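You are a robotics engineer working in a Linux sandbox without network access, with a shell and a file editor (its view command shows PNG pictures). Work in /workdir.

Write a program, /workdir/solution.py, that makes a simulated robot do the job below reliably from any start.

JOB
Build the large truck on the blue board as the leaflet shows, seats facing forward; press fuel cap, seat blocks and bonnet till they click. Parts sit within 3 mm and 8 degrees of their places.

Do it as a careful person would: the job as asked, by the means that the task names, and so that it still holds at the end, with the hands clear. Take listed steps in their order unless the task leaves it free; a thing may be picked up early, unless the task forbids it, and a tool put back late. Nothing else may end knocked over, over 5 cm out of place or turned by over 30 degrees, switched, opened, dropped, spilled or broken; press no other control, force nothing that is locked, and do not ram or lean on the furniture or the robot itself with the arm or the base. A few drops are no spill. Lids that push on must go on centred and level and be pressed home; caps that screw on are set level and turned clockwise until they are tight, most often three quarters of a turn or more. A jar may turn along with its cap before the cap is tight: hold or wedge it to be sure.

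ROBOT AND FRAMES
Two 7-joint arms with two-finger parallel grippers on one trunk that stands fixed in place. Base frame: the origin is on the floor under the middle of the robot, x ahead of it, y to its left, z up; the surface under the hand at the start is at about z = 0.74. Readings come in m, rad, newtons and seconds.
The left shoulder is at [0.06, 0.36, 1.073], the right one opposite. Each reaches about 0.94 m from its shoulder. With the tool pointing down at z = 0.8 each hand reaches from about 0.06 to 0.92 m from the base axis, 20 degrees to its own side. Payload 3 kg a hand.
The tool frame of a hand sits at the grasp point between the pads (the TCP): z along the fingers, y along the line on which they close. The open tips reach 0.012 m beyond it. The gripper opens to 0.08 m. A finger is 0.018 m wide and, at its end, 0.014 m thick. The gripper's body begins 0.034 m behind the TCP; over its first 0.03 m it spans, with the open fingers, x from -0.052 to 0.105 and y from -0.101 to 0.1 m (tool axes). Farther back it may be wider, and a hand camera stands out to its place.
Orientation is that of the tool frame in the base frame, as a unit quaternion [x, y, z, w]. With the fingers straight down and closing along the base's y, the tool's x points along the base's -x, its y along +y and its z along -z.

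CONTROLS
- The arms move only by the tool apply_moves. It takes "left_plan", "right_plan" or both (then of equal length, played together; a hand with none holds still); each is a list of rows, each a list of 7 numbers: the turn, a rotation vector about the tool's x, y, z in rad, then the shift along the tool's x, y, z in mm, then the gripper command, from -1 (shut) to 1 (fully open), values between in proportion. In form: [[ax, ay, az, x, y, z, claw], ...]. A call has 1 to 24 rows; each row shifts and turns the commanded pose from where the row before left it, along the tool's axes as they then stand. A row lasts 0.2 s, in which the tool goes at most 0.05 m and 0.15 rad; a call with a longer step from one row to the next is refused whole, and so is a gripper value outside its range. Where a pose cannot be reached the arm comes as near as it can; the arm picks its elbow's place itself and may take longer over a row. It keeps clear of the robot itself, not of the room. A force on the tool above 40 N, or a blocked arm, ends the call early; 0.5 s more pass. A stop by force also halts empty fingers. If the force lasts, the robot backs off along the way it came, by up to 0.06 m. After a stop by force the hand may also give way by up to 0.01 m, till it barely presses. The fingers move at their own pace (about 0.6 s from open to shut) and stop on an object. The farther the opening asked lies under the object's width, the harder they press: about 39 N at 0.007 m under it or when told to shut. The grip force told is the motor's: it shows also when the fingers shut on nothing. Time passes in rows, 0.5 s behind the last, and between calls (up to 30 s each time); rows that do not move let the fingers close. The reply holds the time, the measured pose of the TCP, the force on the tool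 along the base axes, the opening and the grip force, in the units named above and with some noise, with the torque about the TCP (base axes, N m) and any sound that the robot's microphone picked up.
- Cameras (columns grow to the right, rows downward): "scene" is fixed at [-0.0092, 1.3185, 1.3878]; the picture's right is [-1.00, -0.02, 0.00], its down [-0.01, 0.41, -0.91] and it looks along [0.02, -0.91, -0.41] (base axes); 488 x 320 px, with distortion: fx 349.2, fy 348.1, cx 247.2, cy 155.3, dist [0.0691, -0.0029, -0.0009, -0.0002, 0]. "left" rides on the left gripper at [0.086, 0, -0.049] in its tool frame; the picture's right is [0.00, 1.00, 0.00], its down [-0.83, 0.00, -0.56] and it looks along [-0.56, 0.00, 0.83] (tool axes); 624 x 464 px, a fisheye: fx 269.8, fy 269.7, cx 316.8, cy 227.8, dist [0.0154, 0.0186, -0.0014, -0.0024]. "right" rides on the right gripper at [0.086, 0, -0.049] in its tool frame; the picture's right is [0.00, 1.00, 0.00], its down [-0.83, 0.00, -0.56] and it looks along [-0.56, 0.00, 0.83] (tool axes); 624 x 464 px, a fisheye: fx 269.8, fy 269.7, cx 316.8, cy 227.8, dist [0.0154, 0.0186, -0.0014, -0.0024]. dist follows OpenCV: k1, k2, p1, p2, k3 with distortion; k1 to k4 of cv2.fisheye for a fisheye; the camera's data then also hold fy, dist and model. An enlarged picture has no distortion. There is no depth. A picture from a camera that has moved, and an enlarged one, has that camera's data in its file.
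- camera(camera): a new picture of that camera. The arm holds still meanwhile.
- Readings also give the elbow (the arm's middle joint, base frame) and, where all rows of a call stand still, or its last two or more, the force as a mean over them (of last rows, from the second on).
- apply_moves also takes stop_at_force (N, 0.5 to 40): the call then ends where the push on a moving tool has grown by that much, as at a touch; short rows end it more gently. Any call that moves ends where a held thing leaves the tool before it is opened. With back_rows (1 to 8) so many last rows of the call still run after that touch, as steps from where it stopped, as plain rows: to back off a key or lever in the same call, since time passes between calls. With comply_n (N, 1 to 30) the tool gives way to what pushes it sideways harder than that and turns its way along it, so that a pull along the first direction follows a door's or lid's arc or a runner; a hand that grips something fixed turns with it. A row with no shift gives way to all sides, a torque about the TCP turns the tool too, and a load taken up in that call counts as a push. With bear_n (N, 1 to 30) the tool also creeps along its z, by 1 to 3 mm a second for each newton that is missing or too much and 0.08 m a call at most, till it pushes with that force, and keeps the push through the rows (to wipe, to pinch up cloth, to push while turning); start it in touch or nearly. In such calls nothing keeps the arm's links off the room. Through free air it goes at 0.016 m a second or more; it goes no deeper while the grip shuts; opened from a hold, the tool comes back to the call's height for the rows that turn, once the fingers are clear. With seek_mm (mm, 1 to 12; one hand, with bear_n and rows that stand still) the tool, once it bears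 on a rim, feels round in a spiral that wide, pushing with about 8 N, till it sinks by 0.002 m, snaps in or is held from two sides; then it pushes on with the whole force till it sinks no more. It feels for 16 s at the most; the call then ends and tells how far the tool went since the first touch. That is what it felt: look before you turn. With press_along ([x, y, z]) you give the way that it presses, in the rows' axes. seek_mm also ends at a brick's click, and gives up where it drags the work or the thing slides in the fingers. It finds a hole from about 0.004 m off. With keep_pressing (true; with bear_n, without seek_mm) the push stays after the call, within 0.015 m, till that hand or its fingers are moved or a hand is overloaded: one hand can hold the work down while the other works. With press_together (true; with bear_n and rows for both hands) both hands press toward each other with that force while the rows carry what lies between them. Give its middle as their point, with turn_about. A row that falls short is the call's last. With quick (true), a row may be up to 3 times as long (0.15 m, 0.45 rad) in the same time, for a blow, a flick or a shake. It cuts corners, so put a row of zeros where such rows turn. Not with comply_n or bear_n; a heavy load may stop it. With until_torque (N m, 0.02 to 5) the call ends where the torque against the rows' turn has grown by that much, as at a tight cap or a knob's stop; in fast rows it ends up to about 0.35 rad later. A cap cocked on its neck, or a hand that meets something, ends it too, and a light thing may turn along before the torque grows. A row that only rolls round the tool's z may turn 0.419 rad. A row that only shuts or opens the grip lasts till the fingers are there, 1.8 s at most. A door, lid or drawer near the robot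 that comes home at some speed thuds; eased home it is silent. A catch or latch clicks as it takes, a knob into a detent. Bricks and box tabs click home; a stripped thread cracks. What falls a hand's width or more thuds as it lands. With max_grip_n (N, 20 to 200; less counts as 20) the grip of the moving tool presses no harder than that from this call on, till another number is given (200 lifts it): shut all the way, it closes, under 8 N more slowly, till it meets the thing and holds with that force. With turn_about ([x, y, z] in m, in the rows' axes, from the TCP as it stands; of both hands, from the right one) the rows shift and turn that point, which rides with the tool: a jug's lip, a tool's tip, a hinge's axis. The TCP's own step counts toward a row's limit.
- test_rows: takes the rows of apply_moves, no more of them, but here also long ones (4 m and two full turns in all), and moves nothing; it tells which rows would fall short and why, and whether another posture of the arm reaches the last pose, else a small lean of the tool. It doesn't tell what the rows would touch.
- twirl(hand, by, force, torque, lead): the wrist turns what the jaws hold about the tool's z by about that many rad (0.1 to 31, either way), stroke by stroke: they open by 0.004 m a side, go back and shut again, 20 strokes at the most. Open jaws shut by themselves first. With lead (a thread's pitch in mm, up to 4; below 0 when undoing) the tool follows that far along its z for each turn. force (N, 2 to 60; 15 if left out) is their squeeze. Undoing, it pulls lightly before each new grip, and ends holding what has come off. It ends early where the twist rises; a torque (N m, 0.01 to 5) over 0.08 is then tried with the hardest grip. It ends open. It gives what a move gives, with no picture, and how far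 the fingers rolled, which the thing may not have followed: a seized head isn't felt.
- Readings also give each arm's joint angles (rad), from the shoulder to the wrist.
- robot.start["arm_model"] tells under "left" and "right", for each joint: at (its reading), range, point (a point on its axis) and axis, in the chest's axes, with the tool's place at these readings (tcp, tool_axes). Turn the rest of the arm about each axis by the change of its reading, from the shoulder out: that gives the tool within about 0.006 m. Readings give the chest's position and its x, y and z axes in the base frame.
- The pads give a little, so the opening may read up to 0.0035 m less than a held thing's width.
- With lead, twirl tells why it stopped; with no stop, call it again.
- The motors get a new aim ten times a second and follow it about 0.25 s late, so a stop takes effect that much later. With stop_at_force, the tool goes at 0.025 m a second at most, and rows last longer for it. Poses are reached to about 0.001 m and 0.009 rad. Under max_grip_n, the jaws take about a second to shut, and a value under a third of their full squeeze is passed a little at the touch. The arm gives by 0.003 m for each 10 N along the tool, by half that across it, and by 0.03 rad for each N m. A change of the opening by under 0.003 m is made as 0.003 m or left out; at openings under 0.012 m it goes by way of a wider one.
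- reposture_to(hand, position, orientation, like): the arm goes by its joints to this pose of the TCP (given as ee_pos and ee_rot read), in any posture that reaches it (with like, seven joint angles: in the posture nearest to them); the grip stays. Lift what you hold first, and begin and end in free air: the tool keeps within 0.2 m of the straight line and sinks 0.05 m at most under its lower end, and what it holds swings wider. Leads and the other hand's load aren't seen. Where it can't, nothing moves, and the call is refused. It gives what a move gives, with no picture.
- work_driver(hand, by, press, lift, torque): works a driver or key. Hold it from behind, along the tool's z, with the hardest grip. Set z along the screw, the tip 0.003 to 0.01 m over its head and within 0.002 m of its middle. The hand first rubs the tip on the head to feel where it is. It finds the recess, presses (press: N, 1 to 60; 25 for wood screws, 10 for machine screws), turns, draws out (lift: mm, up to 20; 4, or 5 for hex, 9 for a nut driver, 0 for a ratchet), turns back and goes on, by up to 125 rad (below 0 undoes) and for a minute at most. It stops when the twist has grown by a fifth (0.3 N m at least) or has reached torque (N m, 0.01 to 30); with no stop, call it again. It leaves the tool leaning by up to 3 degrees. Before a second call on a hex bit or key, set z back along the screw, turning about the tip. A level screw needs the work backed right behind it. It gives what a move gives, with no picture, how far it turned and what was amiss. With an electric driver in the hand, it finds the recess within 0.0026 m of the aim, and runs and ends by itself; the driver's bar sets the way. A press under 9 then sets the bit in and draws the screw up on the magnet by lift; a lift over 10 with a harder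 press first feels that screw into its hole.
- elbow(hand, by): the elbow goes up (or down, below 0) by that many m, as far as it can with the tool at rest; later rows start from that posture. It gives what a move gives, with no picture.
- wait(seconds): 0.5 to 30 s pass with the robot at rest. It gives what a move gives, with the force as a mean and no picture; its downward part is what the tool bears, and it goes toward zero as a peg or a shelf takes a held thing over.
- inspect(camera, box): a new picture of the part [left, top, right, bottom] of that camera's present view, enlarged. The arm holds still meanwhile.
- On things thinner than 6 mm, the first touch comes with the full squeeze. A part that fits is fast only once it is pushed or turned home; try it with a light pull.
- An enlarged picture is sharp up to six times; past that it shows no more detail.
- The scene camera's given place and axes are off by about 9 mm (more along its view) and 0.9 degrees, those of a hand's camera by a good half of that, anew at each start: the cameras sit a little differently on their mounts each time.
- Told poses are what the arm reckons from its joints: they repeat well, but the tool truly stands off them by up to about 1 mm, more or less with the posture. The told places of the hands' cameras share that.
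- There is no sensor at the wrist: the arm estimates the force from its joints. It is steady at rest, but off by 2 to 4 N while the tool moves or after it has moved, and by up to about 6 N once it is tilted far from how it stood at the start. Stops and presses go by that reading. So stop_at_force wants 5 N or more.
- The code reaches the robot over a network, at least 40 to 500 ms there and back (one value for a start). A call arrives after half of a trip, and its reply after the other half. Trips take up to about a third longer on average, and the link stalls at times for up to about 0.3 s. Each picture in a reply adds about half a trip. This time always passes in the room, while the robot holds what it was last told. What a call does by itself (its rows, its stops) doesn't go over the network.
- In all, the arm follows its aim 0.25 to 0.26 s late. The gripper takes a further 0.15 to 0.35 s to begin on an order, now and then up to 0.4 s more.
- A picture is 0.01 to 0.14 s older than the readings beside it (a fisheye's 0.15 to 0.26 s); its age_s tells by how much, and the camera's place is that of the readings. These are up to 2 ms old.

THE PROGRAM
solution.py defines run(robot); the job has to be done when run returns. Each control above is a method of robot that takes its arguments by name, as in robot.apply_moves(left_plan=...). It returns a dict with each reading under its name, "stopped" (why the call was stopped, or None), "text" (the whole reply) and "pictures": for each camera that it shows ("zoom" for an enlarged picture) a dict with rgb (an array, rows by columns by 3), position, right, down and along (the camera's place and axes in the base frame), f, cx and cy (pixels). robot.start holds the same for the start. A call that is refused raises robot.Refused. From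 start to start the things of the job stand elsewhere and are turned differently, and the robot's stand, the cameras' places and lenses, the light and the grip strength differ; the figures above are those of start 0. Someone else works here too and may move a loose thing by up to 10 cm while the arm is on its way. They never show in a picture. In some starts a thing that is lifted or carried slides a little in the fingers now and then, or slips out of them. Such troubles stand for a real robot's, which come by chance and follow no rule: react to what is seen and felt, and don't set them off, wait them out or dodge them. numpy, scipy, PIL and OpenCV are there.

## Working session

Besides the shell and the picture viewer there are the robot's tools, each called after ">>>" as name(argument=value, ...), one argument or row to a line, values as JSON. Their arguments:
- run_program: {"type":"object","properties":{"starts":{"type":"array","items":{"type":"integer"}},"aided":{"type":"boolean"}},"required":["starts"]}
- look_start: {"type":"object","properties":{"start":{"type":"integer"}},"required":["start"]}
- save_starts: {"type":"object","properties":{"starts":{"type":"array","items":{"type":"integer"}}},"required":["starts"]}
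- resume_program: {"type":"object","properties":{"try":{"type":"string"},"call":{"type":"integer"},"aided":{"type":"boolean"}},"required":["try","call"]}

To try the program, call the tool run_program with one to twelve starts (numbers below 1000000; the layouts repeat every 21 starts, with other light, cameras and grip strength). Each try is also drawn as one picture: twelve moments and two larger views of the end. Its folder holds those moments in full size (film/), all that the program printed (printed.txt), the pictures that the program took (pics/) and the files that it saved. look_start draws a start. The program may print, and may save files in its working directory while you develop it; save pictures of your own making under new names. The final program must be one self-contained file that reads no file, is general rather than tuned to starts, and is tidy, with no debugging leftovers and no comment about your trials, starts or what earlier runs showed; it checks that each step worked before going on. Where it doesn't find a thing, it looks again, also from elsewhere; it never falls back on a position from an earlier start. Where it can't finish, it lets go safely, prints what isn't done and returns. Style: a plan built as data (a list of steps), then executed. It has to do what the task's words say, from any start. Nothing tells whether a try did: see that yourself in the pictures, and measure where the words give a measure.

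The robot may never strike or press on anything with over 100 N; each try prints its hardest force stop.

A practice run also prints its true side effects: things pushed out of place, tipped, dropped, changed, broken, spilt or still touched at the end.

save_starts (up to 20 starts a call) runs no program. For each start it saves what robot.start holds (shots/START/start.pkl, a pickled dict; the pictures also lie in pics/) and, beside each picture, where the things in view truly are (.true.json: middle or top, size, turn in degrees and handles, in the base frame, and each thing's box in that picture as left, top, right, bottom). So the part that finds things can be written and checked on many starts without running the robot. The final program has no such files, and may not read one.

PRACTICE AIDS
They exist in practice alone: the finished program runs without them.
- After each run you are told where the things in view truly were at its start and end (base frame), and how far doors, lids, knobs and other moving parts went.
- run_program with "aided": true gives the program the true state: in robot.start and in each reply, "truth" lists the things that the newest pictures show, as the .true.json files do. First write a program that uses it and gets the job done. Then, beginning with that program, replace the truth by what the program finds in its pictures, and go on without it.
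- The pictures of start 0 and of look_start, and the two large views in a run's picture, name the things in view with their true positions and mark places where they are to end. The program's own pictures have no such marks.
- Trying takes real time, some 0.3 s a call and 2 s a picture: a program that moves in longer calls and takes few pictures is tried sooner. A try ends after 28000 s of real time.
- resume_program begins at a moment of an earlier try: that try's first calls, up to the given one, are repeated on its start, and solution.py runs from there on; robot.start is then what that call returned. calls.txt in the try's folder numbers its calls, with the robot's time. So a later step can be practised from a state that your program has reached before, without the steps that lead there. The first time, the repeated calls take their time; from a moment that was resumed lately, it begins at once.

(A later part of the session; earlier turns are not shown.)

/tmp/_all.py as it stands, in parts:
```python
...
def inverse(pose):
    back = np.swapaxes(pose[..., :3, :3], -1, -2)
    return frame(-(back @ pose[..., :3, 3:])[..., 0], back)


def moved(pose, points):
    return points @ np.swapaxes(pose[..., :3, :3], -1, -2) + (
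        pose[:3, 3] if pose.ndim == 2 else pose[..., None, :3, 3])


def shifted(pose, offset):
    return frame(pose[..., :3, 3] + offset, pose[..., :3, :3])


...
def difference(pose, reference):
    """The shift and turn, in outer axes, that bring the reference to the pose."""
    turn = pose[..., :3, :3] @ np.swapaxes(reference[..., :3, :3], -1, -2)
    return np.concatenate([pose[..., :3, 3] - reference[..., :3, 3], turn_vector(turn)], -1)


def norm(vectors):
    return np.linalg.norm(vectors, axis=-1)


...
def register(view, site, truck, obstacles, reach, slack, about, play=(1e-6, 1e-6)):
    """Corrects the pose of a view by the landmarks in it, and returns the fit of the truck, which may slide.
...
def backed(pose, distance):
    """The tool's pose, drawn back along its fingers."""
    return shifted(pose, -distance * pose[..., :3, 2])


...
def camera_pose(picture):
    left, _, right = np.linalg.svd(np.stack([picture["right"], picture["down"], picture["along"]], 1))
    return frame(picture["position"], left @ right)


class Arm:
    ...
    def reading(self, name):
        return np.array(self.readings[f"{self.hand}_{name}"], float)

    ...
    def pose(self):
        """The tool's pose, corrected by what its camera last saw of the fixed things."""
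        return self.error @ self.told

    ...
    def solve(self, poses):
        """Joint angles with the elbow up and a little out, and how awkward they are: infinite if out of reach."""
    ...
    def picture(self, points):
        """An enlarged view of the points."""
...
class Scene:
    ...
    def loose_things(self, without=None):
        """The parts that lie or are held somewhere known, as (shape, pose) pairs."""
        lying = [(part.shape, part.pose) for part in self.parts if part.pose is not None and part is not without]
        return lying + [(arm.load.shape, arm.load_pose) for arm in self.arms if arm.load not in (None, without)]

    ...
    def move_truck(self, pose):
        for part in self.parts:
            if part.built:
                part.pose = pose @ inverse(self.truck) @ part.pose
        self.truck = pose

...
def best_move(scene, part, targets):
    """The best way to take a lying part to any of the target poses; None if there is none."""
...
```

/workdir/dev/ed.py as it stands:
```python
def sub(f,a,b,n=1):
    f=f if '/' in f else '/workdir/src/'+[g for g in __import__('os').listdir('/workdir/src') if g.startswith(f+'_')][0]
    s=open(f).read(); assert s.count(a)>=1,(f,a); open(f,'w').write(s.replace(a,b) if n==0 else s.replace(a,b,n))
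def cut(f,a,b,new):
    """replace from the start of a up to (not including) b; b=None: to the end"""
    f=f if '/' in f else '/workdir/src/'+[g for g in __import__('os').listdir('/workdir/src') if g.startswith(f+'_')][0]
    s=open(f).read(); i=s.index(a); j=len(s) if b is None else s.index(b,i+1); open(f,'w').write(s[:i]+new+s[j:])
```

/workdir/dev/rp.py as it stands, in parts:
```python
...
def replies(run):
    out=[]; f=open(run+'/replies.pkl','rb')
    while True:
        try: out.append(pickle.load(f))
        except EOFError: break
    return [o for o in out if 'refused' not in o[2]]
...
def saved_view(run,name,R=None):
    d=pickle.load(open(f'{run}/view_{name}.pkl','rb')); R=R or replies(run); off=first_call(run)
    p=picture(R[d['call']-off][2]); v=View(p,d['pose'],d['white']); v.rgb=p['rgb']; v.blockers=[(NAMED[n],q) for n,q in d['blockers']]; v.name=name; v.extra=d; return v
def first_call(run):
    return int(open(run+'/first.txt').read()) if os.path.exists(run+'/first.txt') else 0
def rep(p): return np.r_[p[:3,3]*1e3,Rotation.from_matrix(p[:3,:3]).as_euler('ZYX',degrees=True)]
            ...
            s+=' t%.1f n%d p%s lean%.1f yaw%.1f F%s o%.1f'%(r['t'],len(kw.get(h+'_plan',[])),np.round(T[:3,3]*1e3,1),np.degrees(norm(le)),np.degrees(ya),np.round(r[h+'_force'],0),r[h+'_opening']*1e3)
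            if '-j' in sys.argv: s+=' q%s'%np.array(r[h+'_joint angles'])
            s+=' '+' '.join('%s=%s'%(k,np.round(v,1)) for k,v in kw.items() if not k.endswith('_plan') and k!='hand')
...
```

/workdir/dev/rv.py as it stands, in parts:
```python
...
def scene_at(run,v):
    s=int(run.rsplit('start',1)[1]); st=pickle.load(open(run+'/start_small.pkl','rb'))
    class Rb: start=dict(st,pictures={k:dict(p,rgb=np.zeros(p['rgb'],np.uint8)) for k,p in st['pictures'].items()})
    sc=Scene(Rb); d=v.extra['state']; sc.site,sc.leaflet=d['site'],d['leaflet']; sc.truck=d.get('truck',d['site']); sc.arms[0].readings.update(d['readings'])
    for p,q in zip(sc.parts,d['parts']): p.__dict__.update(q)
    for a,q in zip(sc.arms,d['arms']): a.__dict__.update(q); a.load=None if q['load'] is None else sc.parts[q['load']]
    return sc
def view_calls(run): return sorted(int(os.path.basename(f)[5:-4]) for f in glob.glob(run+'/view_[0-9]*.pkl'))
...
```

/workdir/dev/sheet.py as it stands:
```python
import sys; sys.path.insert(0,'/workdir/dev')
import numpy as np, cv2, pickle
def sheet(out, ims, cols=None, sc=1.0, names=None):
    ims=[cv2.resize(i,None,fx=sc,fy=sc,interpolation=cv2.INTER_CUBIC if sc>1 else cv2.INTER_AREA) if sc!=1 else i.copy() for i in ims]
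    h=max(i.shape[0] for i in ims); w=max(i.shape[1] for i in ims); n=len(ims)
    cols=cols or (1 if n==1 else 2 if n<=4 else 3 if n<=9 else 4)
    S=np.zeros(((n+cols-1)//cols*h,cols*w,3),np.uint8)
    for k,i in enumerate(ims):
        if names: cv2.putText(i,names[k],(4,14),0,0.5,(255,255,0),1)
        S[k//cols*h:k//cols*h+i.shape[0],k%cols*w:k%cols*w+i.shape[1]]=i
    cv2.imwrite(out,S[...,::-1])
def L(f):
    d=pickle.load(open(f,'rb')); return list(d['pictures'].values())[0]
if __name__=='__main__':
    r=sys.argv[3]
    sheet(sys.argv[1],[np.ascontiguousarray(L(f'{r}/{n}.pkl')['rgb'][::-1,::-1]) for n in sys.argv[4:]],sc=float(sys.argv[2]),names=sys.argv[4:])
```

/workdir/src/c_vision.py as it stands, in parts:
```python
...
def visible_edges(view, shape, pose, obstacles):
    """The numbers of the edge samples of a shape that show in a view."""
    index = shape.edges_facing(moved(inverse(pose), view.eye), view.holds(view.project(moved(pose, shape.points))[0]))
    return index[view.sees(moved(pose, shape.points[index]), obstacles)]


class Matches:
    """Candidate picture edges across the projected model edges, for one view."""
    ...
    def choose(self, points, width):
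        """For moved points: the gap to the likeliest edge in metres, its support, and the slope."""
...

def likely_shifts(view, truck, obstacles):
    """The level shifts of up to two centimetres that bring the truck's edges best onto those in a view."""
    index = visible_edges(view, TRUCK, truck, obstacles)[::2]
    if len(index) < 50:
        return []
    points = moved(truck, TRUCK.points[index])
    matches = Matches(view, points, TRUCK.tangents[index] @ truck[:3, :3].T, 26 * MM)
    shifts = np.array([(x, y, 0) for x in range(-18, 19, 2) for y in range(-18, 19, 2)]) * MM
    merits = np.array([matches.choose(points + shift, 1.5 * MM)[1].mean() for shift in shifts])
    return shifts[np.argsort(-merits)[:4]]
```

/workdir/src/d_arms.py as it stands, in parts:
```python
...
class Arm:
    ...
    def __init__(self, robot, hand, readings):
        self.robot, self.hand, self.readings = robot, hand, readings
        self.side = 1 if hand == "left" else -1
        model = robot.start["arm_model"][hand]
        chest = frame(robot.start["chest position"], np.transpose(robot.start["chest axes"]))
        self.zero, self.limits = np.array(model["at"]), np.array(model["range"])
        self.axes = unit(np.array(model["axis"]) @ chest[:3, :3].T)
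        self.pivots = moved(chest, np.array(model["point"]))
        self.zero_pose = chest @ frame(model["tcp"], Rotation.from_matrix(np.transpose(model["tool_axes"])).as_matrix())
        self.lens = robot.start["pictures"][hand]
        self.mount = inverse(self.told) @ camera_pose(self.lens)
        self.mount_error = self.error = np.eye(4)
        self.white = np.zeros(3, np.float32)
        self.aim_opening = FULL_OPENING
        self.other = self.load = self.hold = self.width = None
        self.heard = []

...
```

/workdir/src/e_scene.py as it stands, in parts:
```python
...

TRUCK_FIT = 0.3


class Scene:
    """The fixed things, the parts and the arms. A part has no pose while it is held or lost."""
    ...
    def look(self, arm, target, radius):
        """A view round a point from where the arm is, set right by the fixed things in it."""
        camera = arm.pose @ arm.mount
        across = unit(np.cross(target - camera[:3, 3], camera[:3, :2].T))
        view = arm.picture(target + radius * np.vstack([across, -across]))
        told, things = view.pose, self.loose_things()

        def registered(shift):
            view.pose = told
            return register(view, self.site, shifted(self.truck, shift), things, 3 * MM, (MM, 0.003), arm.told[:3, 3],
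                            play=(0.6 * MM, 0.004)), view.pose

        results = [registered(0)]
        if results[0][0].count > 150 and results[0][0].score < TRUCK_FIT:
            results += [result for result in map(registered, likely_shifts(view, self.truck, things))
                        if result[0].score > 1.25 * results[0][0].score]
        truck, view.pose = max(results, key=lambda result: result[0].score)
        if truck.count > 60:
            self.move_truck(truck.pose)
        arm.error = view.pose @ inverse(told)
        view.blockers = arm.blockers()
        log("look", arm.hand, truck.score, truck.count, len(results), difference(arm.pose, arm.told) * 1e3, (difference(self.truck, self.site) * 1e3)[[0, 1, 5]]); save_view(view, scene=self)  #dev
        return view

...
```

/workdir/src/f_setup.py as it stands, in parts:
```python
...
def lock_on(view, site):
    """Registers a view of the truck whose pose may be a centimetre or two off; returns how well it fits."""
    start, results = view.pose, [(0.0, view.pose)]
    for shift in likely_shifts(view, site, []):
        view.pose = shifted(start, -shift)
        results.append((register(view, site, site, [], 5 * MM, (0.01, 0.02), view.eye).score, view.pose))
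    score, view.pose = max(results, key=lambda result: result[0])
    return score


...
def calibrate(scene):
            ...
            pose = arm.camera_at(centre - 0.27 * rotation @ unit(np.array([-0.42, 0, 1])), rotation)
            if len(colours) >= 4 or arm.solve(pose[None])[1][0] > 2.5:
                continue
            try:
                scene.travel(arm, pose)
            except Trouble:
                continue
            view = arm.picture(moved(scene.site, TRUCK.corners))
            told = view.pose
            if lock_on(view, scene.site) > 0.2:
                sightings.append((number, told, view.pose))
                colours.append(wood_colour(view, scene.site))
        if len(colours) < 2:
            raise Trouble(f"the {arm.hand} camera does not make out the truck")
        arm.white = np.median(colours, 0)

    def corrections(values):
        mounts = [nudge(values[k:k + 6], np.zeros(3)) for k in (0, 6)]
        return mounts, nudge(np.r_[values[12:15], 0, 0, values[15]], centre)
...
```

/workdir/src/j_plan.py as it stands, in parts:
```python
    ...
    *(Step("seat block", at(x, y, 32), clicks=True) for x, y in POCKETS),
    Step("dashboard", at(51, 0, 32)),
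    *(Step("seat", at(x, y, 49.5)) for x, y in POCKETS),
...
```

View /tmp/a.png

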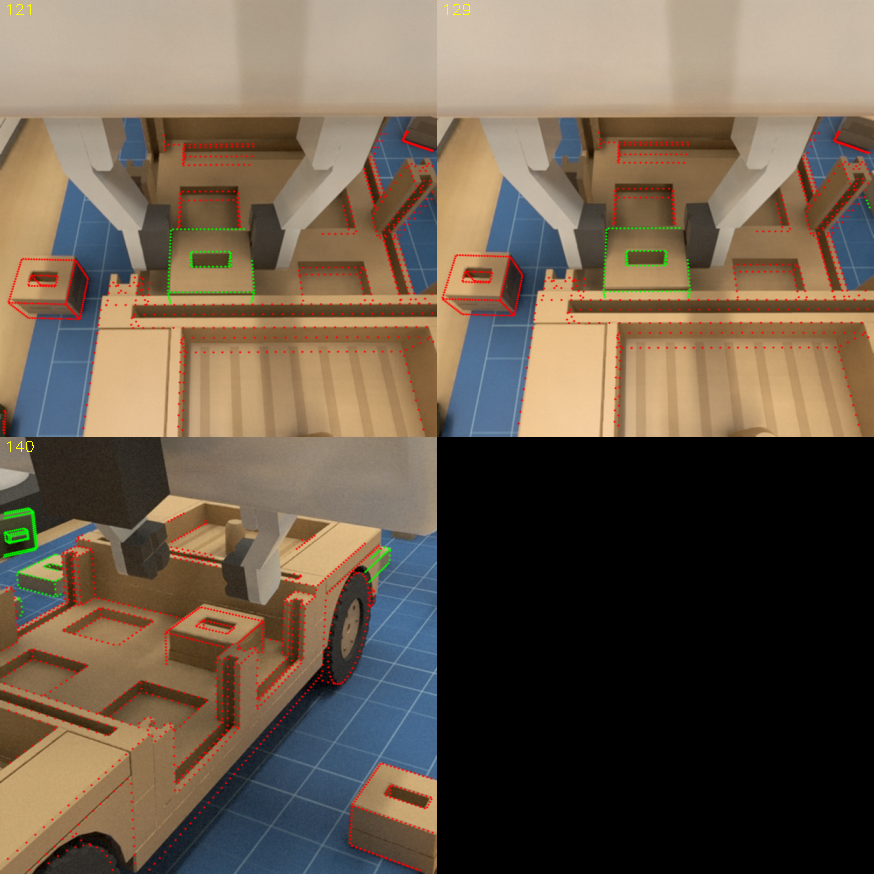

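```bash
cd /workdir && export OMP_NUM_THREADS=1 OPENBLAS_NUM_THREADS=1; python3 dev/rp.py runs/014_start1 0 260 | grep -E "heard" | cut -c1-130;  python3 dev/rp.py runs/014_start1 170 191 | sed 's/stops so far.*//; s/left joints.*//' | cut -c1-130; cat dev/lib.py | head -50; python3 dev/rv.py 014_start1 128 129
```

```text
78 apply_m r t191.0 n9 p[414.6 152.7 828.5] lean0.7 yaw119.6 F[-1. -1.  2.] o16.1 stop_at_force=24 heard:snap  stopped in row 6 (r
149 apply_m l t326.1 n9 p[491.6 110.3 808.6] lean0.2 yaw-90.0 F[ 1. -1. -1.] o0.0 stop_at_force=24 heard:snap  left joints allow a
218 apply_m l t441.4 n9 p[501.3  60.2 801.7] lean15.2 yaw0.7 F[ 2. -0. -4.] o27.3 stop_at_force=16 stopped in row 4 (left hand):th
252 apply_m r t498.5 n9 p[436.8  52.  795.9] lean0.9 yaw90.6 F[ 0. -3.  4.] o29.4 stop_at_force=24 heard:snap  stops so far:1, the
170 apply_m l t372.1 n3 p[436.  100.6 810.2] lean15.3 yaw-89.1 F[1. 0. 0.] o29.4 stop_at_force=8.0 
171 inspect r
172 inspect l
173 apply_m l t374.8 n7 p[436.2 100.1 805.5] lean14.8 yaw-89.8 F[ 1.  0. -1.] o29.4 stop_at_force=7 
174 apply_m l t376.6 n7 p[436.1  99.6 802.3] lean14.7 yaw-89.8 F[ 2. -0. -0.] o29.4 stop_at_force=14 
175 apply_m l t378.3 n9 p[436.1 100.  800.5] lean15.1 yaw-89.7 F[ 0. -0. -0.] o29.4 stop_at_force=16 stopped in row 5 (left hand):
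176 apply_m l t379.8 n9 p[436.2 100.  800.3] lean14.9 yaw-89.6 F[ 2. -0.  2.] o29.4 stop_at_force=24 
177 apply_m l t381.6 n9 p[436.2  99.9 800.1] lean14.9 yaw-89.5 F[ 1. -1.  1.] o29.4 stop_at_force=32 
178 apply_m l t383.7 n1 p[436.8  99.9 799.9] lean14.9 yaw-89.6 F[ 1. -1. -0.] o34.3  
179 apply_m l t385.2 n4 p[436.9  95.7 814.2] lean15.0 yaw-89.5 F[ 2.  0. -1.] o34.3 stop_at_force=15 
180 apply_m l t386.5 n3 p[437.2  90.9 834. ] lean14.9 yaw-89.6 F[ 1. -1. -1.] o34.3  
181 inspect r
182 inspect l
183 apply_m l t388.3 n1 p[437.1  91.  838.6] lean14.9 yaw-89.6 F[ 1.  0. -2.] o34.3  
184 apply_m l t389.7 n1 p[437.2  91.1 838.5] lean14.9 yaw-89.6 F[ 1. -0. -2.] o0.0  
185 apply_m l t391.4 n5 p[435.  109.7 843. ] lean0.3 yaw-89.8 F[ 2. -1. -1.] o0.0  
186 apply_m l t393.1 n5 p[436.6 109.  818. ] lean0.4 yaw-89.8 F[ 1. -0.  0.] o0.0 stop_at_force=8.0 
187 apply_m l t394.4 n5 p[436.2 109.  812.7] lean0.3 yaw-89.8 F[ 0.  0. -1.] o0.0 stop_at_force=8.0 
188 apply_m l t395.9 n9 p[436.2 108.9 812.7] lean0.3 yaw-89.8 F[1. 0. 0.] o0.0 stop_at_force=16 
189 apply_m l t397.5 n9 p[436.2 109.1 812.7] lean0.3 yaw-89.8 F[ 1. -1.  1.] o0.0 stop_at_force=24 stopped in row 5 (left hand):th
190 apply_m l t399.3 n9 p[436.9 108.9 812.6] lean0.5 yaw-89.8 F[ 1. -1.  2.] o0.0 stop_at_force=32 
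191 apply_m l t400.6 n3 p[436.9 108.9 842. ] lean0.5 yaw-89.8 F[ 2.  0. -1.] o0.0  
import sys, os, glob, pickle, time
sys.path.insert(0,'/workdir/dev')
_src=''.join(open(f).read() for f in sorted(glob.glob('/workdir/src/*.py')))
open('/tmp/_all.py','w').write(_src)
exec(compile(_src,'/tmp/_all.py','exec'))
from sheet import sheet, L
np.set_printoptions(precision=2,suppress=True,linewidth=170)
def told(p):
    u,_,v=np.linalg.svd(np.stack([p['right'],p['down'],p['along']],1)); return frame(p['position'],u@v)
def mkview(f,x):
    p=L(f); v=View(p,told(p)@nudge(x,np.zeros(3))); v.rgb=p['rgb']; v.name=os.path.basename(f)[:-4]; return v
def overlay(v,items,obst=(),gamma=0.75,crop=None,sc=1):
    im=(255*(v.rgb/255.)**gamma).astype(np.uint8)
    im=cv2.resize(im,None,fx=sc,fy=sc,interpolation=cv2.INTER_CUBIC)
    allp=[]
    for k,(s,p) in enumerate(items):
        idx=visible_edges(v,s,p,[o for j,o in enumerate(items) if j!=k and o[0] is not BOARD]+list(obst))
        uv=(v.project(moved(p,s.points[idx]))[0]+0.5)*sc-0.5; allp.append(uv)
        for a in uv: cv2.circle(im,(int(a[0]*16),int(a[1]*16)),14,(255,0,0) if k%2==0 else (0,255,0),-1,cv2.LINE_AA,4)
    if crop and len(allp[0]):
        c=(allp[0].min(0)+allp[0].max(0))/2; h=max((allp[0].max(0)-allp[0].min(0)).max()/2+15,30)
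        im=cv2.resize(cv2.getRectSubPix(im,(int(2*h),int(2*h)),tuple(map(float,c))),(crop,crop),interpolation=cv2.INTER_AREA)
    return np.ascontiguousarray(im[::-1,::-1])
def edge_report(obs,shape,obst=(),width=0.5e-3,minn=6,thr=0.0):
    """obs: list of (view,pose). prints per straight edge the offset that the pictures show"""
    key=np.round(np.c_[shape.points-shape.tangents*(shape.points*shape.tangents).sum(1,keepdims=True),np.abs(shape.tangents)*1e-3]*1e3,1)+0.0
    keys,gid=np.unique(key,axis=0,return_inverse=True); gid=gid.ravel()
    off=np.zeros((len(keys),3))
    for w in (width,width/2,0.25e-3):
        A=np.zeros((len(keys),3,3)); b=np.zeros((len(keys),3)); n=np.zeros(len(keys)); m=np.zeros(len(keys))
        for v,p in obs:
            idx=visible_edges(v,shape,p,obst)
            if not len(idx): continue
            P=moved(p,shape.points[idx]); M=Matches(v,P,shape.tangents[idx]@p[:3,:3].T,3*width)
            g,me,sl=M.choose(P+off[gid[idx]]@p[:3,:3].T,w); sl=sl@p[:3,:3]
            np.add.at(A,gid[idx],me[:,None,None]*sl[:,:,None]*sl[:,None]); np.add.at(b,gid[idx],(me*g)[:,None]*sl); np.add.at(n,gid[idx],1); np.add.at(m,gid[idx],me)
        off+=np.linalg.solve(A+np.eye(3)*(0.03*m+1e-3)[:,None,None],b[...,None])[...,0]
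    out=[]
    for k in np.lexsort(keys.T):
        if n[k]<minn or keys[k,3:].max()<0.99 or abs(off[k]).max()*1e3<thr: continue
        ax=keys[k,3:].argmax(); o=[i for i in range(3) if i!=ax]
        out.append('%s(%.1f,%.1f)>(%.1f,%.1f)s%d'%('xyz'[ax],*keys[k,o],*(keys[k,o]+off[k,o]*1e3),10*m[k]/n[k]))
    print(' '.join(out))
SITE0=at(465,65,745,yaw=-90)
def rep(p): return np.r_[p[:3,3]*1e3,Rotation.from_matrix(p[:3,:3]).as_euler('ZYX',degrees=True)]
def log(*a): print(*[np.round(x,2) if isinstance(x,(np.ndarray,float)) else x for x in a])
```

View /tmp/a.png

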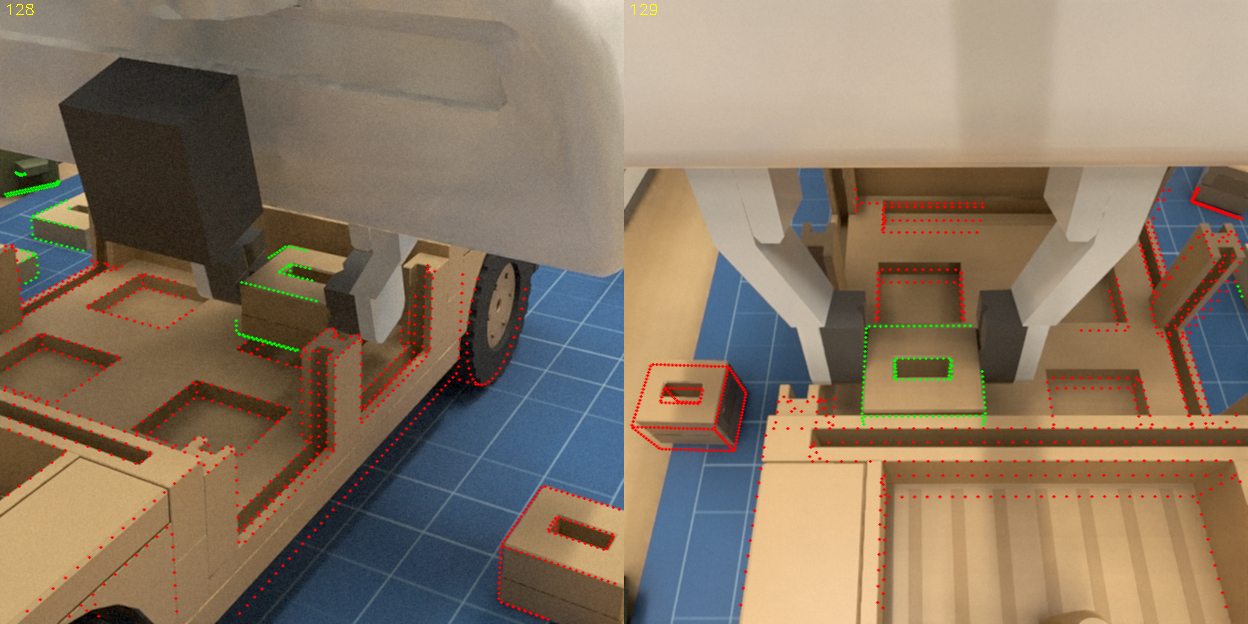

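```bash
cd /workdir && export OMP_NUM_THREADS=1 OPENBLAS_NUM_THREADS=1; grep -E "look left" runs/014_start1/log.txt | head -30 | cut -c1-110; cat > /tmp/q.py <<'E'
import sys; sys.path.insert(0,'/workdir/dev')
from rp import *
for f in sorted(glob.glob('runs/01[0-4]_start1/cp_*.pkl')):
    if 'cal' in f or 'survey' in f or f.endswith('013_start1/cp_s5.pkl'):
        st=pickle.load(open(f,'rb')); print(f,rep(st['site']),[difference(a['mount_error'],np.eye(4))*1e3 for a in st['arms']])
E
python3 /tmp/q.py
```

```text
[26 60s] look left 0.0 1 1 [ 0.85  0.08  0.95 -2.15  0.63  1.62] [0. 0. 0.]
[28 63s] look left 0.0 1 1 [-0.45 -0.35  0.29 -1.31 -1.09 -1.45] [0. 0. 0.]
[30 66s] look left 0.38 355 1 [-0.25  0.03  0.64 -1.07 -3.31  1.53] [-0.08  0.17 -0.39]
[32 69s] look left 0.32 280 1 [ 0.36 -0.51 -0.66 -2.12 -4.68  0.69] [-0.27 -0.32 -0.63]
[38 82s] look left 0.47 1040 1 [ 0.65 -0.43 -0.33  0.34 -1.92 -0.18] [-0.12 -0.08 -1.17]
[40 84s] look left 0.56 1493 1 [ 0.35  0.54 -0.63 -1.01 -0.39  1.26] [0.02 0.21 0.29]
[42 87s] look left 0.54 1563 1 [ 0.23  0.09 -1.24 -0.17 -0.17  0.42] [0.1  0.2  0.08]
[44 90s] look left 0.49 1058 1 [ 0.69  0.46 -1.12 -1.52 -0.73  1.52] [-0.07  0.12  0.64]
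[71 182s] look left 0.55 641 1 [-0.01 -0.22 -0.65  0.56  2.85 -1.53] [ 0.23 -0.03  0.92]
[74 184s] look left 0.51 521 1 [ 0.05 -0.15 -0.59  0.74  2.95 -1.3 ] [ 0.15 -0.15 -0.  ]
[82 195s] look left 0.56 964 1 [-0.04  0.18 -0.56  0.07  2.64 -1.11] [ 0.13 -0.11 -0.34]
[109 252s] look left 0.59 64 1 [ 0.32  1.69 -1.18  0.67 -0.2   0.67] [ 0.75  0.14 -4.37]
[118 269s] look left 0.38 610 1 [ 0.18 -1.1  -1.06  0.42 -0.19  0.8 ] [ 0.12  0.7  -1.31]
[121 272s] look left 0.39 585 1 [ 0.15 -0.91 -0.73  0.3  -0.86  0.98] [ 0.06  0.91 -0.86]
[126 277s] look left 0.38 640 1 [ 0.15 -0.8  -0.8  -0.3  -0.37  0.83] [ 0.01  0.97 -1.25]
[129 280s] look left 0.41 578 1 [ 0.18 -0.79 -0.67 -0.05 -0.92  1.05] [-0.04  0.97 -1.01]
[141 312s] look left 0.35 591 1 [-0.36 -0.75 -0.48  0.12 -0.65 -0.09] [-0.87  6.96  9.33]
[160 350s] look left 0.39 5 1 [ 1.56  1.07 -0.35  0.49 -1.21  0.61] [-0.87  6.96  9.33]
[169 370s] look left 0.34 564 1 [ 0.03  0.83 -0.79  3.26  0.54 -1.25] [-0.6   8.51 11.04]
[172 372s] look left 0.38 526 1 [ 0.17  1.02 -0.69  2.52  0.31 -0.18] [-0.52  8.87 12.04]
[182 386s] look left 0.34 448 1 [ 0.09  1.12 -0.67  1.97  0.48 -0.86] [-0.27  8.78 10.9 ]
[193 403s] look left 0.43 367 1 [-0.32  1.25 -1.52 -0.85 -1.99  0.41] [0.17 7.92 9.79]
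[195 408s] look left 0.35 272 1 [ 0.52  1.51 -1.1   1.69 -0.89 -0.47] [-0.24  8.13 10.63]
[200 418s] look left 0.7 99 1 [ 0.02  0.38 -0.58 -0.08 -0.1   0.08] [-0.32  8.1  11.05]
[209 431s] look left 0.32 590 1 [-1.18  0.33  0.84 -0.15  1.46  1.17] [ 0.18  7.67 10.87]
[212 433s] look left 0.62 456 4 [ 0.38 -0.04 -1.07 -0.78 -0.06  0.64] [-0.01  5.38 12.35]
[216 437s] look left 0.63 467 1 [ 0.33  0.22 -0.87 -0.5   0.35  0.62] [ 0.05  5.67 11.88]
[223 445s] look left 0.59 522 1 [ 0.57 -0.08 -1.02 -0.75  0.01  1.09] [-0.21  6.38  9.55]
[245 490s] look left 0.63 774 1 [ 0.13 -0.06 -0.31 -0.29 -0.22 -0.72] [-0.37  6.63  7.88]
[248 492s] look left 0.62 669 1 [ 0.07  0.44 -0.18  0.57 -0.45 -0.69] [-0.44  6.65  8.04]
runs/010_start1/cp_cal.pkl [464.6   64.96 745.49 -90.1    0.     0.  ] [array([ 2.32, -2.31, -6.47, -1.66,  0.9 ,  2.95]), array([ 0.04,  1.51,  0.16,  3.55, -3.4 ,  5.7 ])]
runs/010_start1/cp_survey.pkl [464.6   64.96 745.49 -90.1    0.     0.  ] [array([ 2.32, -2.31, -6.47, -1.66,  0.9 ,  2.95]), array([ 0.04,  1.51,  0.16,  3.55, -3.4 ,  5.7 ])]
runs/012_start1/cp_cal.pkl [464.31  64.98 744.92 -90.1    0.     0.  ] [array([ 2.08, -2.93, -6.02, -1.64,  1.45,  3.18]), array([ 0.46,  1.2 ,  0.41,  3.26, -3.43,  5.42])]
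runs/013_start1/cp_s5.pkl [464.31  64.98 744.92 -90.1    0.     0.  ] [array([ 2.08, -2.93, -6.02, -1.64,  1.45,  3.18]), array([ 0.46,  1.2 ,  0.41,  3.26, -3.43,  5.42])]
runs/014_start1/cp_cal.pkl [464.33  64.91 745.33 -90.08   0.     0.  ] [array([ 2.31, -2.66, -6.19, -1.68,  1.72,  3.34]), array([ 0.12,  1.34,  0.18,  3.06, -2.87,  5.09])]
```

```bash
cd /workdir && export OMP_NUM_THREADS=1 OPENBLAS_NUM_THREADS=1; python3 dev/rp.py runs/014_start1 145 149 | sed 's/stops so far.*//; s/left joints.*//' | cut -c1-130; python3 dev/rv.py 014_start1 -n 181 222
```

```text
145 apply_m l t319.6 n3 p[491.8 110.8 839.4] lean0.2 yaw-90.0 F[ 2. -0. -0.] o0.0  
146 apply_m l t321.2 n5 p[491.9 110.9 819.1] lean0.2 yaw-90.0 F[ 2. -0. -0.] o0.0 stop_at_force=8.0 
147 apply_m l t322.8 n5 p[491.3 110.4 809.5] lean0.2 yaw-90.0 F[ 0. -0. -1.] o0.0 stop_at_force=8.0 
148 apply_m l t324.3 n9 p[491.2 110.1 809.5] lean0.2 yaw-90.2 F[ 1. -0. -1.] o0.0 stop_at_force=16 
149 apply_m l t326.1 n9 p[491.6 110.3 808.6] lean0.2 yaw-90.0 F[ 1. -1. -1.] o0.0 stop_at_force=24 
```

View /tmp/a.png

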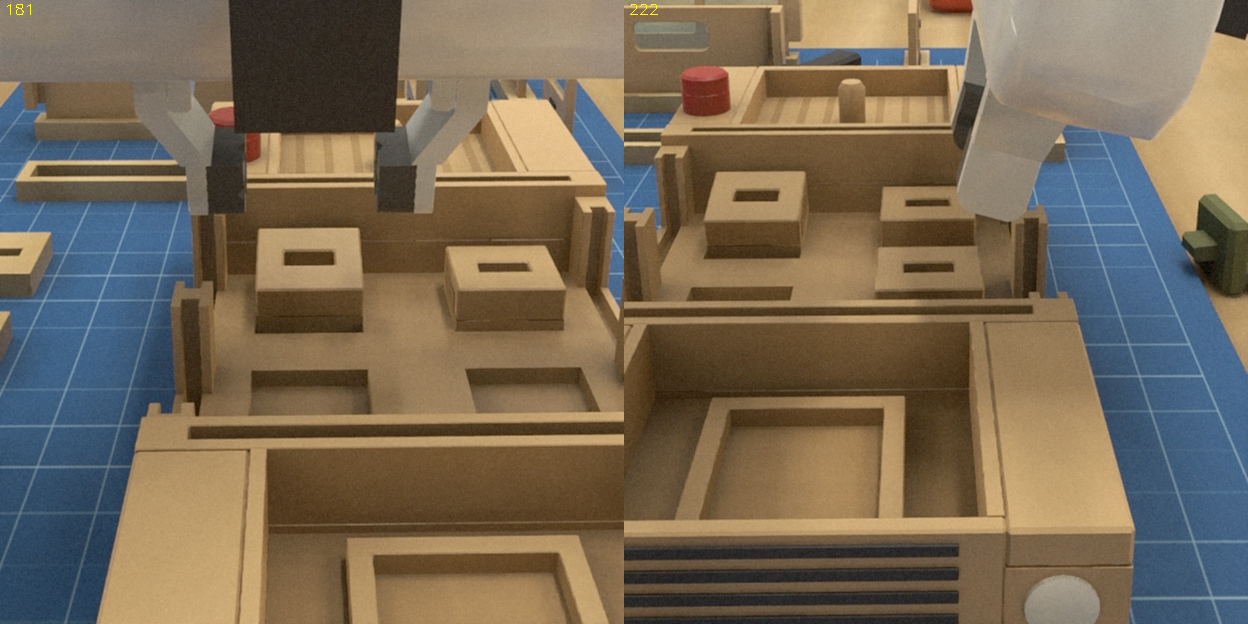

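```bash
cd /workdir && export OMP_NUM_THREADS=1 OPENBLAS_NUM_THREADS=1; python3 dev/rp.py runs/014_start1 263 265 -j -t | sed 's/stops so far[^|]*N//g' | cut -c1-700; cat > /tmp/q.py <<'E'
import sys; sys.path.insert(0,'/workdir/dev')
from rv import *
run='runs/014_start1'; R=replies(run); v=saved_view(run,262,R); sc=scene_at(run,v)
arm=sc.arms[1]; print(arm.limits.T)
part=[p for p in sc.parts if p.kind=='dashboard'][0]
m=best_move(sc,part,sc.truck@at(51,0,32)@SYMMETRIES['dashboard']); g=m.grips[0]
goal=backed(part.pose@g.grasp,STANDOFF); print(rep(goal),arm.solve(goal[None]), arm.reading('joint angles'))
E
python3 /tmp/q.py
```

```text
263 apply_m r t515.9 n1 p[436.6  52.  836. ] lean0.9 yaw90.6 F[0. 0. 3.] o23.4 q[ 2.8  -1.03 -1.92  2.1  -1.21  1.02 -0.03]  right joints allow a turn about the tool's z of:[2.094, -3.665]  
   right joints allow a turn about the tool's z of: [2.094, -3.665] | 
264 apply_m l t520.1 n11 p[ 359.4  599.6 1066.1] lean0.1 yaw30.0 F[ 1. -0.  0.] o32.2 q[-0.83 -0.51  0.15  2.58  0.08  1.06 -0.22]    left joints allow a turn about the tool's z of:[4.363, -3.142]
   left joints allow a turn about the tool's z of: [4.363, -3.142] | 
265 apply_m r t521.9 n12 p[473.6 103.6 852.6] lean0.6 yaw83.9 F[-1. -0.  0.] o23.4 q[ 2.85 -1.6  -1.58  1.85 -1.6   1.55  0.1 ]  right joints allow a turn about the tool's z of:[1.92, -3.665]    right hand out of reach, approached as far as the arm can:row 4 (row 4: joint 1 at its end (1 is at the shoulder); short by 0.016 m and 0.035 rad)
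   right hand out of reach, approached as far as the arm can: row 4 (row 4: joint 1 at its end (1 is at the shoulder); short by 0.016 m and 0.035 rad) | right joints allow a turn about the tool's z of: [1.92, -3.665] | 
[[-2.86 -1.73 -2.86  0.1  -2.86 -0.58 -3.65]
 [ 2.86  1.73  2.86  3.04  2.86  3.12  2.08]]
[ 429.05  292.62  827.44 -121.12   -0.16 -179.9 ] (array([[ 0.7 ,  1.02,  0.53,  1.24, -0.54,  1.02,  0.27]]), array([0.04])) [ 2.8  -1.03 -1.92  2.1  -1.21  1.02 -0.03]
```

```bash
cd /workdir && export OMP_NUM_THREADS=1 OPENBLAS_NUM_THREADS=1 PYTHONPATH=dev; cat dev/ed.py; cat > /tmp/e.py <<'E'
from ed import *
cut('c','def likely_shifts','@@END' if False else '    return shifts[np.argsort(-merits)[:4]]\n','''def likely_shifts(view, truck, obstacles, reach):
    """The distinct level shifts within a reach that bring the truck's edges best onto those in a view."""
    index = visible_edges(view, TRUCK, truck, obstacles)
    if len(index) < 100:
        return []
    index = index[::1 + len(index) // 400]
    points, steps = moved(truck, TRUCK.points[index]), np.linspace(-reach, reach, 19)
    matches = Matches(view, points, TRUCK.tangents[index] @ truck[:3, :3].T, 1.45 * reach)
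    shifts = np.array([(x, y, 0) for x in steps for y in steps])
    merits = np.float32([matches.choose(points + shift, reach / 12)[1].mean() for shift in shifts])
    peaks = merits == cv2.dilate(merits.reshape(len(steps), -1), np.ones((3, 3), np.uint8)).ravel()
    return [shifts[k] for k in np.argsort(-merits) if peaks[k] and merits[k] > 0.8 * merits.max()][:3]
''')
E
python3 /tmp/e.py; tail -18 src/c_vision.py
```

```text
def sub(f,a,b,n=1):
    f=f if '/' in f else '/workdir/src/'+[g for g in __import__('os').listdir('/workdir/src') if g.startswith(f+'_')][0]
    s=open(f).read(); assert s.count(a)>=1,(f,a); open(f,'w').write(s.replace(a,b) if n==0 else s.replace(a,b,n))
def cut(f,a,b,new):
    """replace from the start of a up to (not including) b; b=None: to the end"""
    f=f if '/' in f else '/workdir/src/'+[g for g in __import__('os').listdir('/workdir/src') if g.startswith(f+'_')][0]
    s=open(f).read(); i=s.index(a); j=len(s) if b is None else s.index(b,i+1); open(f,'w').write(s[:i]+new+s[j:])
            slid = nudge(np.r_[step[6:8], 0, 0, 0, step[8]], middle) @ slid
        view.pose, truck = inverse(seen) @ view.pose, slid @ truck
    return Fit(truck, float(merits.mean()), len(merits))


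def likely_shifts(view, truck, obstacles, reach):
    """The distinct level shifts within a reach that bring the truck's edges best onto those in a view."""
    index = visible_edges(view, TRUCK, truck, obstacles)
    if len(index) < 100:
        return []
    index = index[::1 + len(index) // 400]
    points, steps = moved(truck, TRUCK.points[index]), np.linspace(-reach, reach, 19)
    matches = Matches(view, points, TRUCK.tangents[index] @ truck[:3, :3].T, 1.45 * reach)
    shifts = np.array([(x, y, 0) for x in steps for y in steps])
    merits = np.float32([matches.choose(points + shift, reach / 12)[1].mean() for shift in shifts])
    peaks = merits == cv2.dilate(merits.reshape(len(steps), -1), np.ones((3, 3), np.uint8)).ravel()
    return [shifts[k] for k in np.argsort(-merits) if peaks[k] and merits[k] > 0.8 * merits.max()][:3]
    return shifts[np.argsort(-merits)[:4]]
```

```bash
cd /workdir && export OMP_NUM_THREADS=1 OPENBLAS_NUM_THREADS=1 PYTHONPATH=dev; cat > /tmp/e.py <<'E'
from ed import *
sub('c','    return shifts[np.argsort(-merits)[:4]]\n','''

def locate(view, site, truck, obstacles, about):
    """Registers a view from several first guesses, because the truck's edges repeat every few millimetres."""
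    told = view.pose

    def registered(shift):
        view.pose = told
        result = register(view, site, shifted(truck, shift), obstacles, 3 * MM, (MM, 0.003), about, play=(0.6 * MM, 0.004))
        return result.score / (1 + 15 * norm(shift)), result, view.pose

    results = [registered(np.zeros(3))]
    for reach, enough in ((5.5 * MM, 0.45), (18 * MM, 0)):
        view.pose = told
        results += [registered(shift) for shift in likely_shifts(view, truck, obstacles, reach) if norm(shift) > 0.7 * MM]
        _, best, view.pose = max(results, key=lambda result: result[0])
        if best.score > enough:
            break
    best.tries = len(results)  #dev
    return best
''')
cut('e','        told, things = view.pose, self.loose_things()','        if truck.count > 60','''        told = view.pose
        truck = locate(view, self.site, self.truck, self.loose_things(), arm.told[:3, 3])
''')
sub('e','truck.count, len(results),','truck.count, truck.tries,')
sub('e','TRUCK_FIT = 0.3\n\n\n','')
sub('f','likely_shifts(view, site, [])','likely_shifts(view, site, [], 18 * MM)')
E
python3 /tmp/e.py; cat > dev/t_loc.py <<'E'
from rv import *
run='runs/'+sys.argv[1]; R=replies(run); C=view_calls(run); off=first_call(run); truck=None
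for c in C:
    if not int(sys.argv[2])<=c<=int(sys.argv[3]): continue
    v=saved_view(run,c,R); sc=scene_at(run,v); n,kw,r=R[c-off]; arm=sc.arms[kw['camera']=='right']
    if truck is not None: sc.move_truck(truck)
    told=v.pose=camera_pose(picture(r))@arm.mount_error; t=time.time()
    b=locate(v,sc.site,sc.truck,sc.loose_things(),arm.told[:3,3])
    if b.count>60: truck=b.pose
    e=v.pose@inverse(told)
    if b.count>60: print(c,arm.hand,'%.2f'%b.score,b.count,b.tries,difference(e@arm.told,arm.told)*1e3,(difference(b.pose,sc.site)*1e3)[[0,1,5]],'%.1fs'%(time.time()-t))
E
python3 dev/t_loc.py 014_start1 100 230
```

```text
Traceback (most recent call last):
  File "/workdir/dev/t_loc.py", line 1, in <module>
    from rv import *
  File "/workdir/dev/rv.py", line 1, in <module>
    from rp import *
  File "/workdir/dev/rp.py", line 1, in <module>
    from lib import *
  File "/workdir/dev/lib.py", line 5, in <module>
    exec(compile(_src,'/tmp/_all.py','exec'))
    ~~~~^^^^^^^^^^^^^^^^^^^^^^^^^^^^^^^^^^^^^
  File "/tmp/_all.py", line 11, in <module>
    import cv2
ModuleNotFoundError: No module named 'cv2'
```

```bash
cd /workdir && echo $PYTHONPATH; export OMP_NUM_THREADS=1 OPENBLAS_NUM_THREADS=1; python3 dev/t_loc.py 014_start1 100 230
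```

```text
101 right 0.33 292 7 [-0.37 -0.89 -0.2  -0.16  0.72  0.72] [ 0.74  0.42 -5.16] 1.1s
103 right 0.32 216 5 [-0.72 -0.01  0.12  0.07  0.68 -0.26] [ 0.73  0.37 -4.21] 0.4s
109 left 0.58 64 1 [ 0.33  1.71 -1.17  0.64 -0.18  0.7 ] [ 0.77  0.16 -4.52] 0.0s
117 right 0.47 796 2 [-0.22 -0.17 -0.43 -1.23  0.48 -1.17] [ 0.38  0.31 -1.14] 0.6s
118 left 0.68 648 2 [-0.1  -0.42 -1.12  2.5  -0.29  0.29] [-0.17 -1.91 -1.8 ] 0.6s
120 right 0.47 625 2 [-0.27 -1.25 -0.44 -0.9   0.7  -1.27] [ 0.25 -0.82  0.19] 0.6s
121 left 0.72 585 2 [ 0.3   0.54 -0.88  2.39  0.34  0.53] [ 0.21 -0.95 -1.  ] 0.5s
125 right 0.47 776 2 [-0.24 -0.6  -0.45 -0.99  0.41 -1.14] [ 0.3  -0.1  -0.23] 0.7s
126 left 0.71 632 2 [ 0.3   1.18 -1.01  2.06  1.3   0.12] [ 0.11 -0.29 -1.96] 0.6s
128 right 0.48 616 2 [-0.33 -0.38 -0.35 -1.2   0.4  -1.52] [0.22 0.13 0.15] 0.7s
129 left 0.73 596 2 [ 0.33  1.3  -0.87  2.43  0.85  0.3 ] [ 0.11 -0.22 -1.11] 0.5s
140 right 0.44 898 4 [-1.33  0.05  0.12 -2.24 -0.36 -2.66] [-1.21  7.04  8.47] 1.4s
141 left 0.67 554 2 [-0.05 -0.43 -0.75  1.96  0.13 -0.49] [-0.46  4.14 10.49] 0.4s
168 right 0.59 689 2 [-0.35 -1.73  0.33 -1.92  0.04 -1.36] [-0.37  5.14 12.3 ] 0.7s
169 left 0.67 583 2 [ 0.07  1.15 -0.84  2.19  1.19  0.08] [-0.59  5.64 11.48] 0.7s
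171 right 0.63 575 2 [-0.31 -0.86  0.24 -2.38 -0.29 -0.92] [-0.38  5.96 13.32] 0.7s
172 left 0.68 523 3 [ 0.16  1.2  -0.78  2.23  1.02  0.91] [-0.58  5.84 12.59] 0.9s
181 right 0.60 773 2 [-0.63 -0.95  0.43 -2.27 -0.95 -1.6 ] [-0.22  6.04 11.92] 0.8s
182 left 0.70 440 2 [ 0.06  1.26 -0.75  1.5   0.78 -0.03] [-0.33  5.78 10.69] 0.4s
193 left 0.47 370 3 [-0.02  0.85 -1.22  0.12 -0.04  0.27] [-0.2   5.81 11.51] 0.5s
195 left 0.45 270 3 [ 0.33  1.58 -1.29  1.49 -0.87 -0.71] [-0.17  5.93 12.45] 0.3s
200 left 0.79 97 3 [ 0.04  0.45 -0.65 -0.05 -0.14  0.44] [-0.26  5.85 11.85] 0.2s
208 right 0.56 918 2 [-0.06 -0.81  0.2  -1.73 -0.16  0.04] [-0.04  6.08 12.61] 0.7s
209 left 0.63 550 4 [ 0.72 -0.47 -1.23 -0.54  0.3   0.73] [ 0.32  5.03 11.54] 0.6s
211 right 0.56 846 2 [ 0.02 -0.76 -0.05 -1.92 -0.42 -0.24] [ 0.21  5.5  12.61] 0.7s
212 left 0.63 448 4 [ 0.47  0.05 -1.07 -0.72 -0.03  0.45] [ 0.09  5.49 12.04] 0.6s
215 right 0.56 861 2 [-0.06 -0.76  0.12 -1.97 -0.48  0.  ] [ 0.13  5.81 12.76] 0.6s
216 left 0.62 473 1 [ 0.34  0.27 -0.87 -0.48  0.41  0.61] [ 0.07  5.71 11.84] 0.2s
222 right 0.55 929 3 [ 0.12 -1.15  0.1  -1.74 -0.83  0.3 ] [-0.07  6.37 10.56] 0.9s
223 left 0.59 522 1 [ 0.57 -0.07 -1.02 -0.75  0.01  1.08] [-0.21  6.4   9.55] 0.2s
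226 right 0.37 200 7 [-0.23 -0.88  0.43 -1.38 -0.1  -0.53] [1.52 7.52 8.79] 1.0s
```

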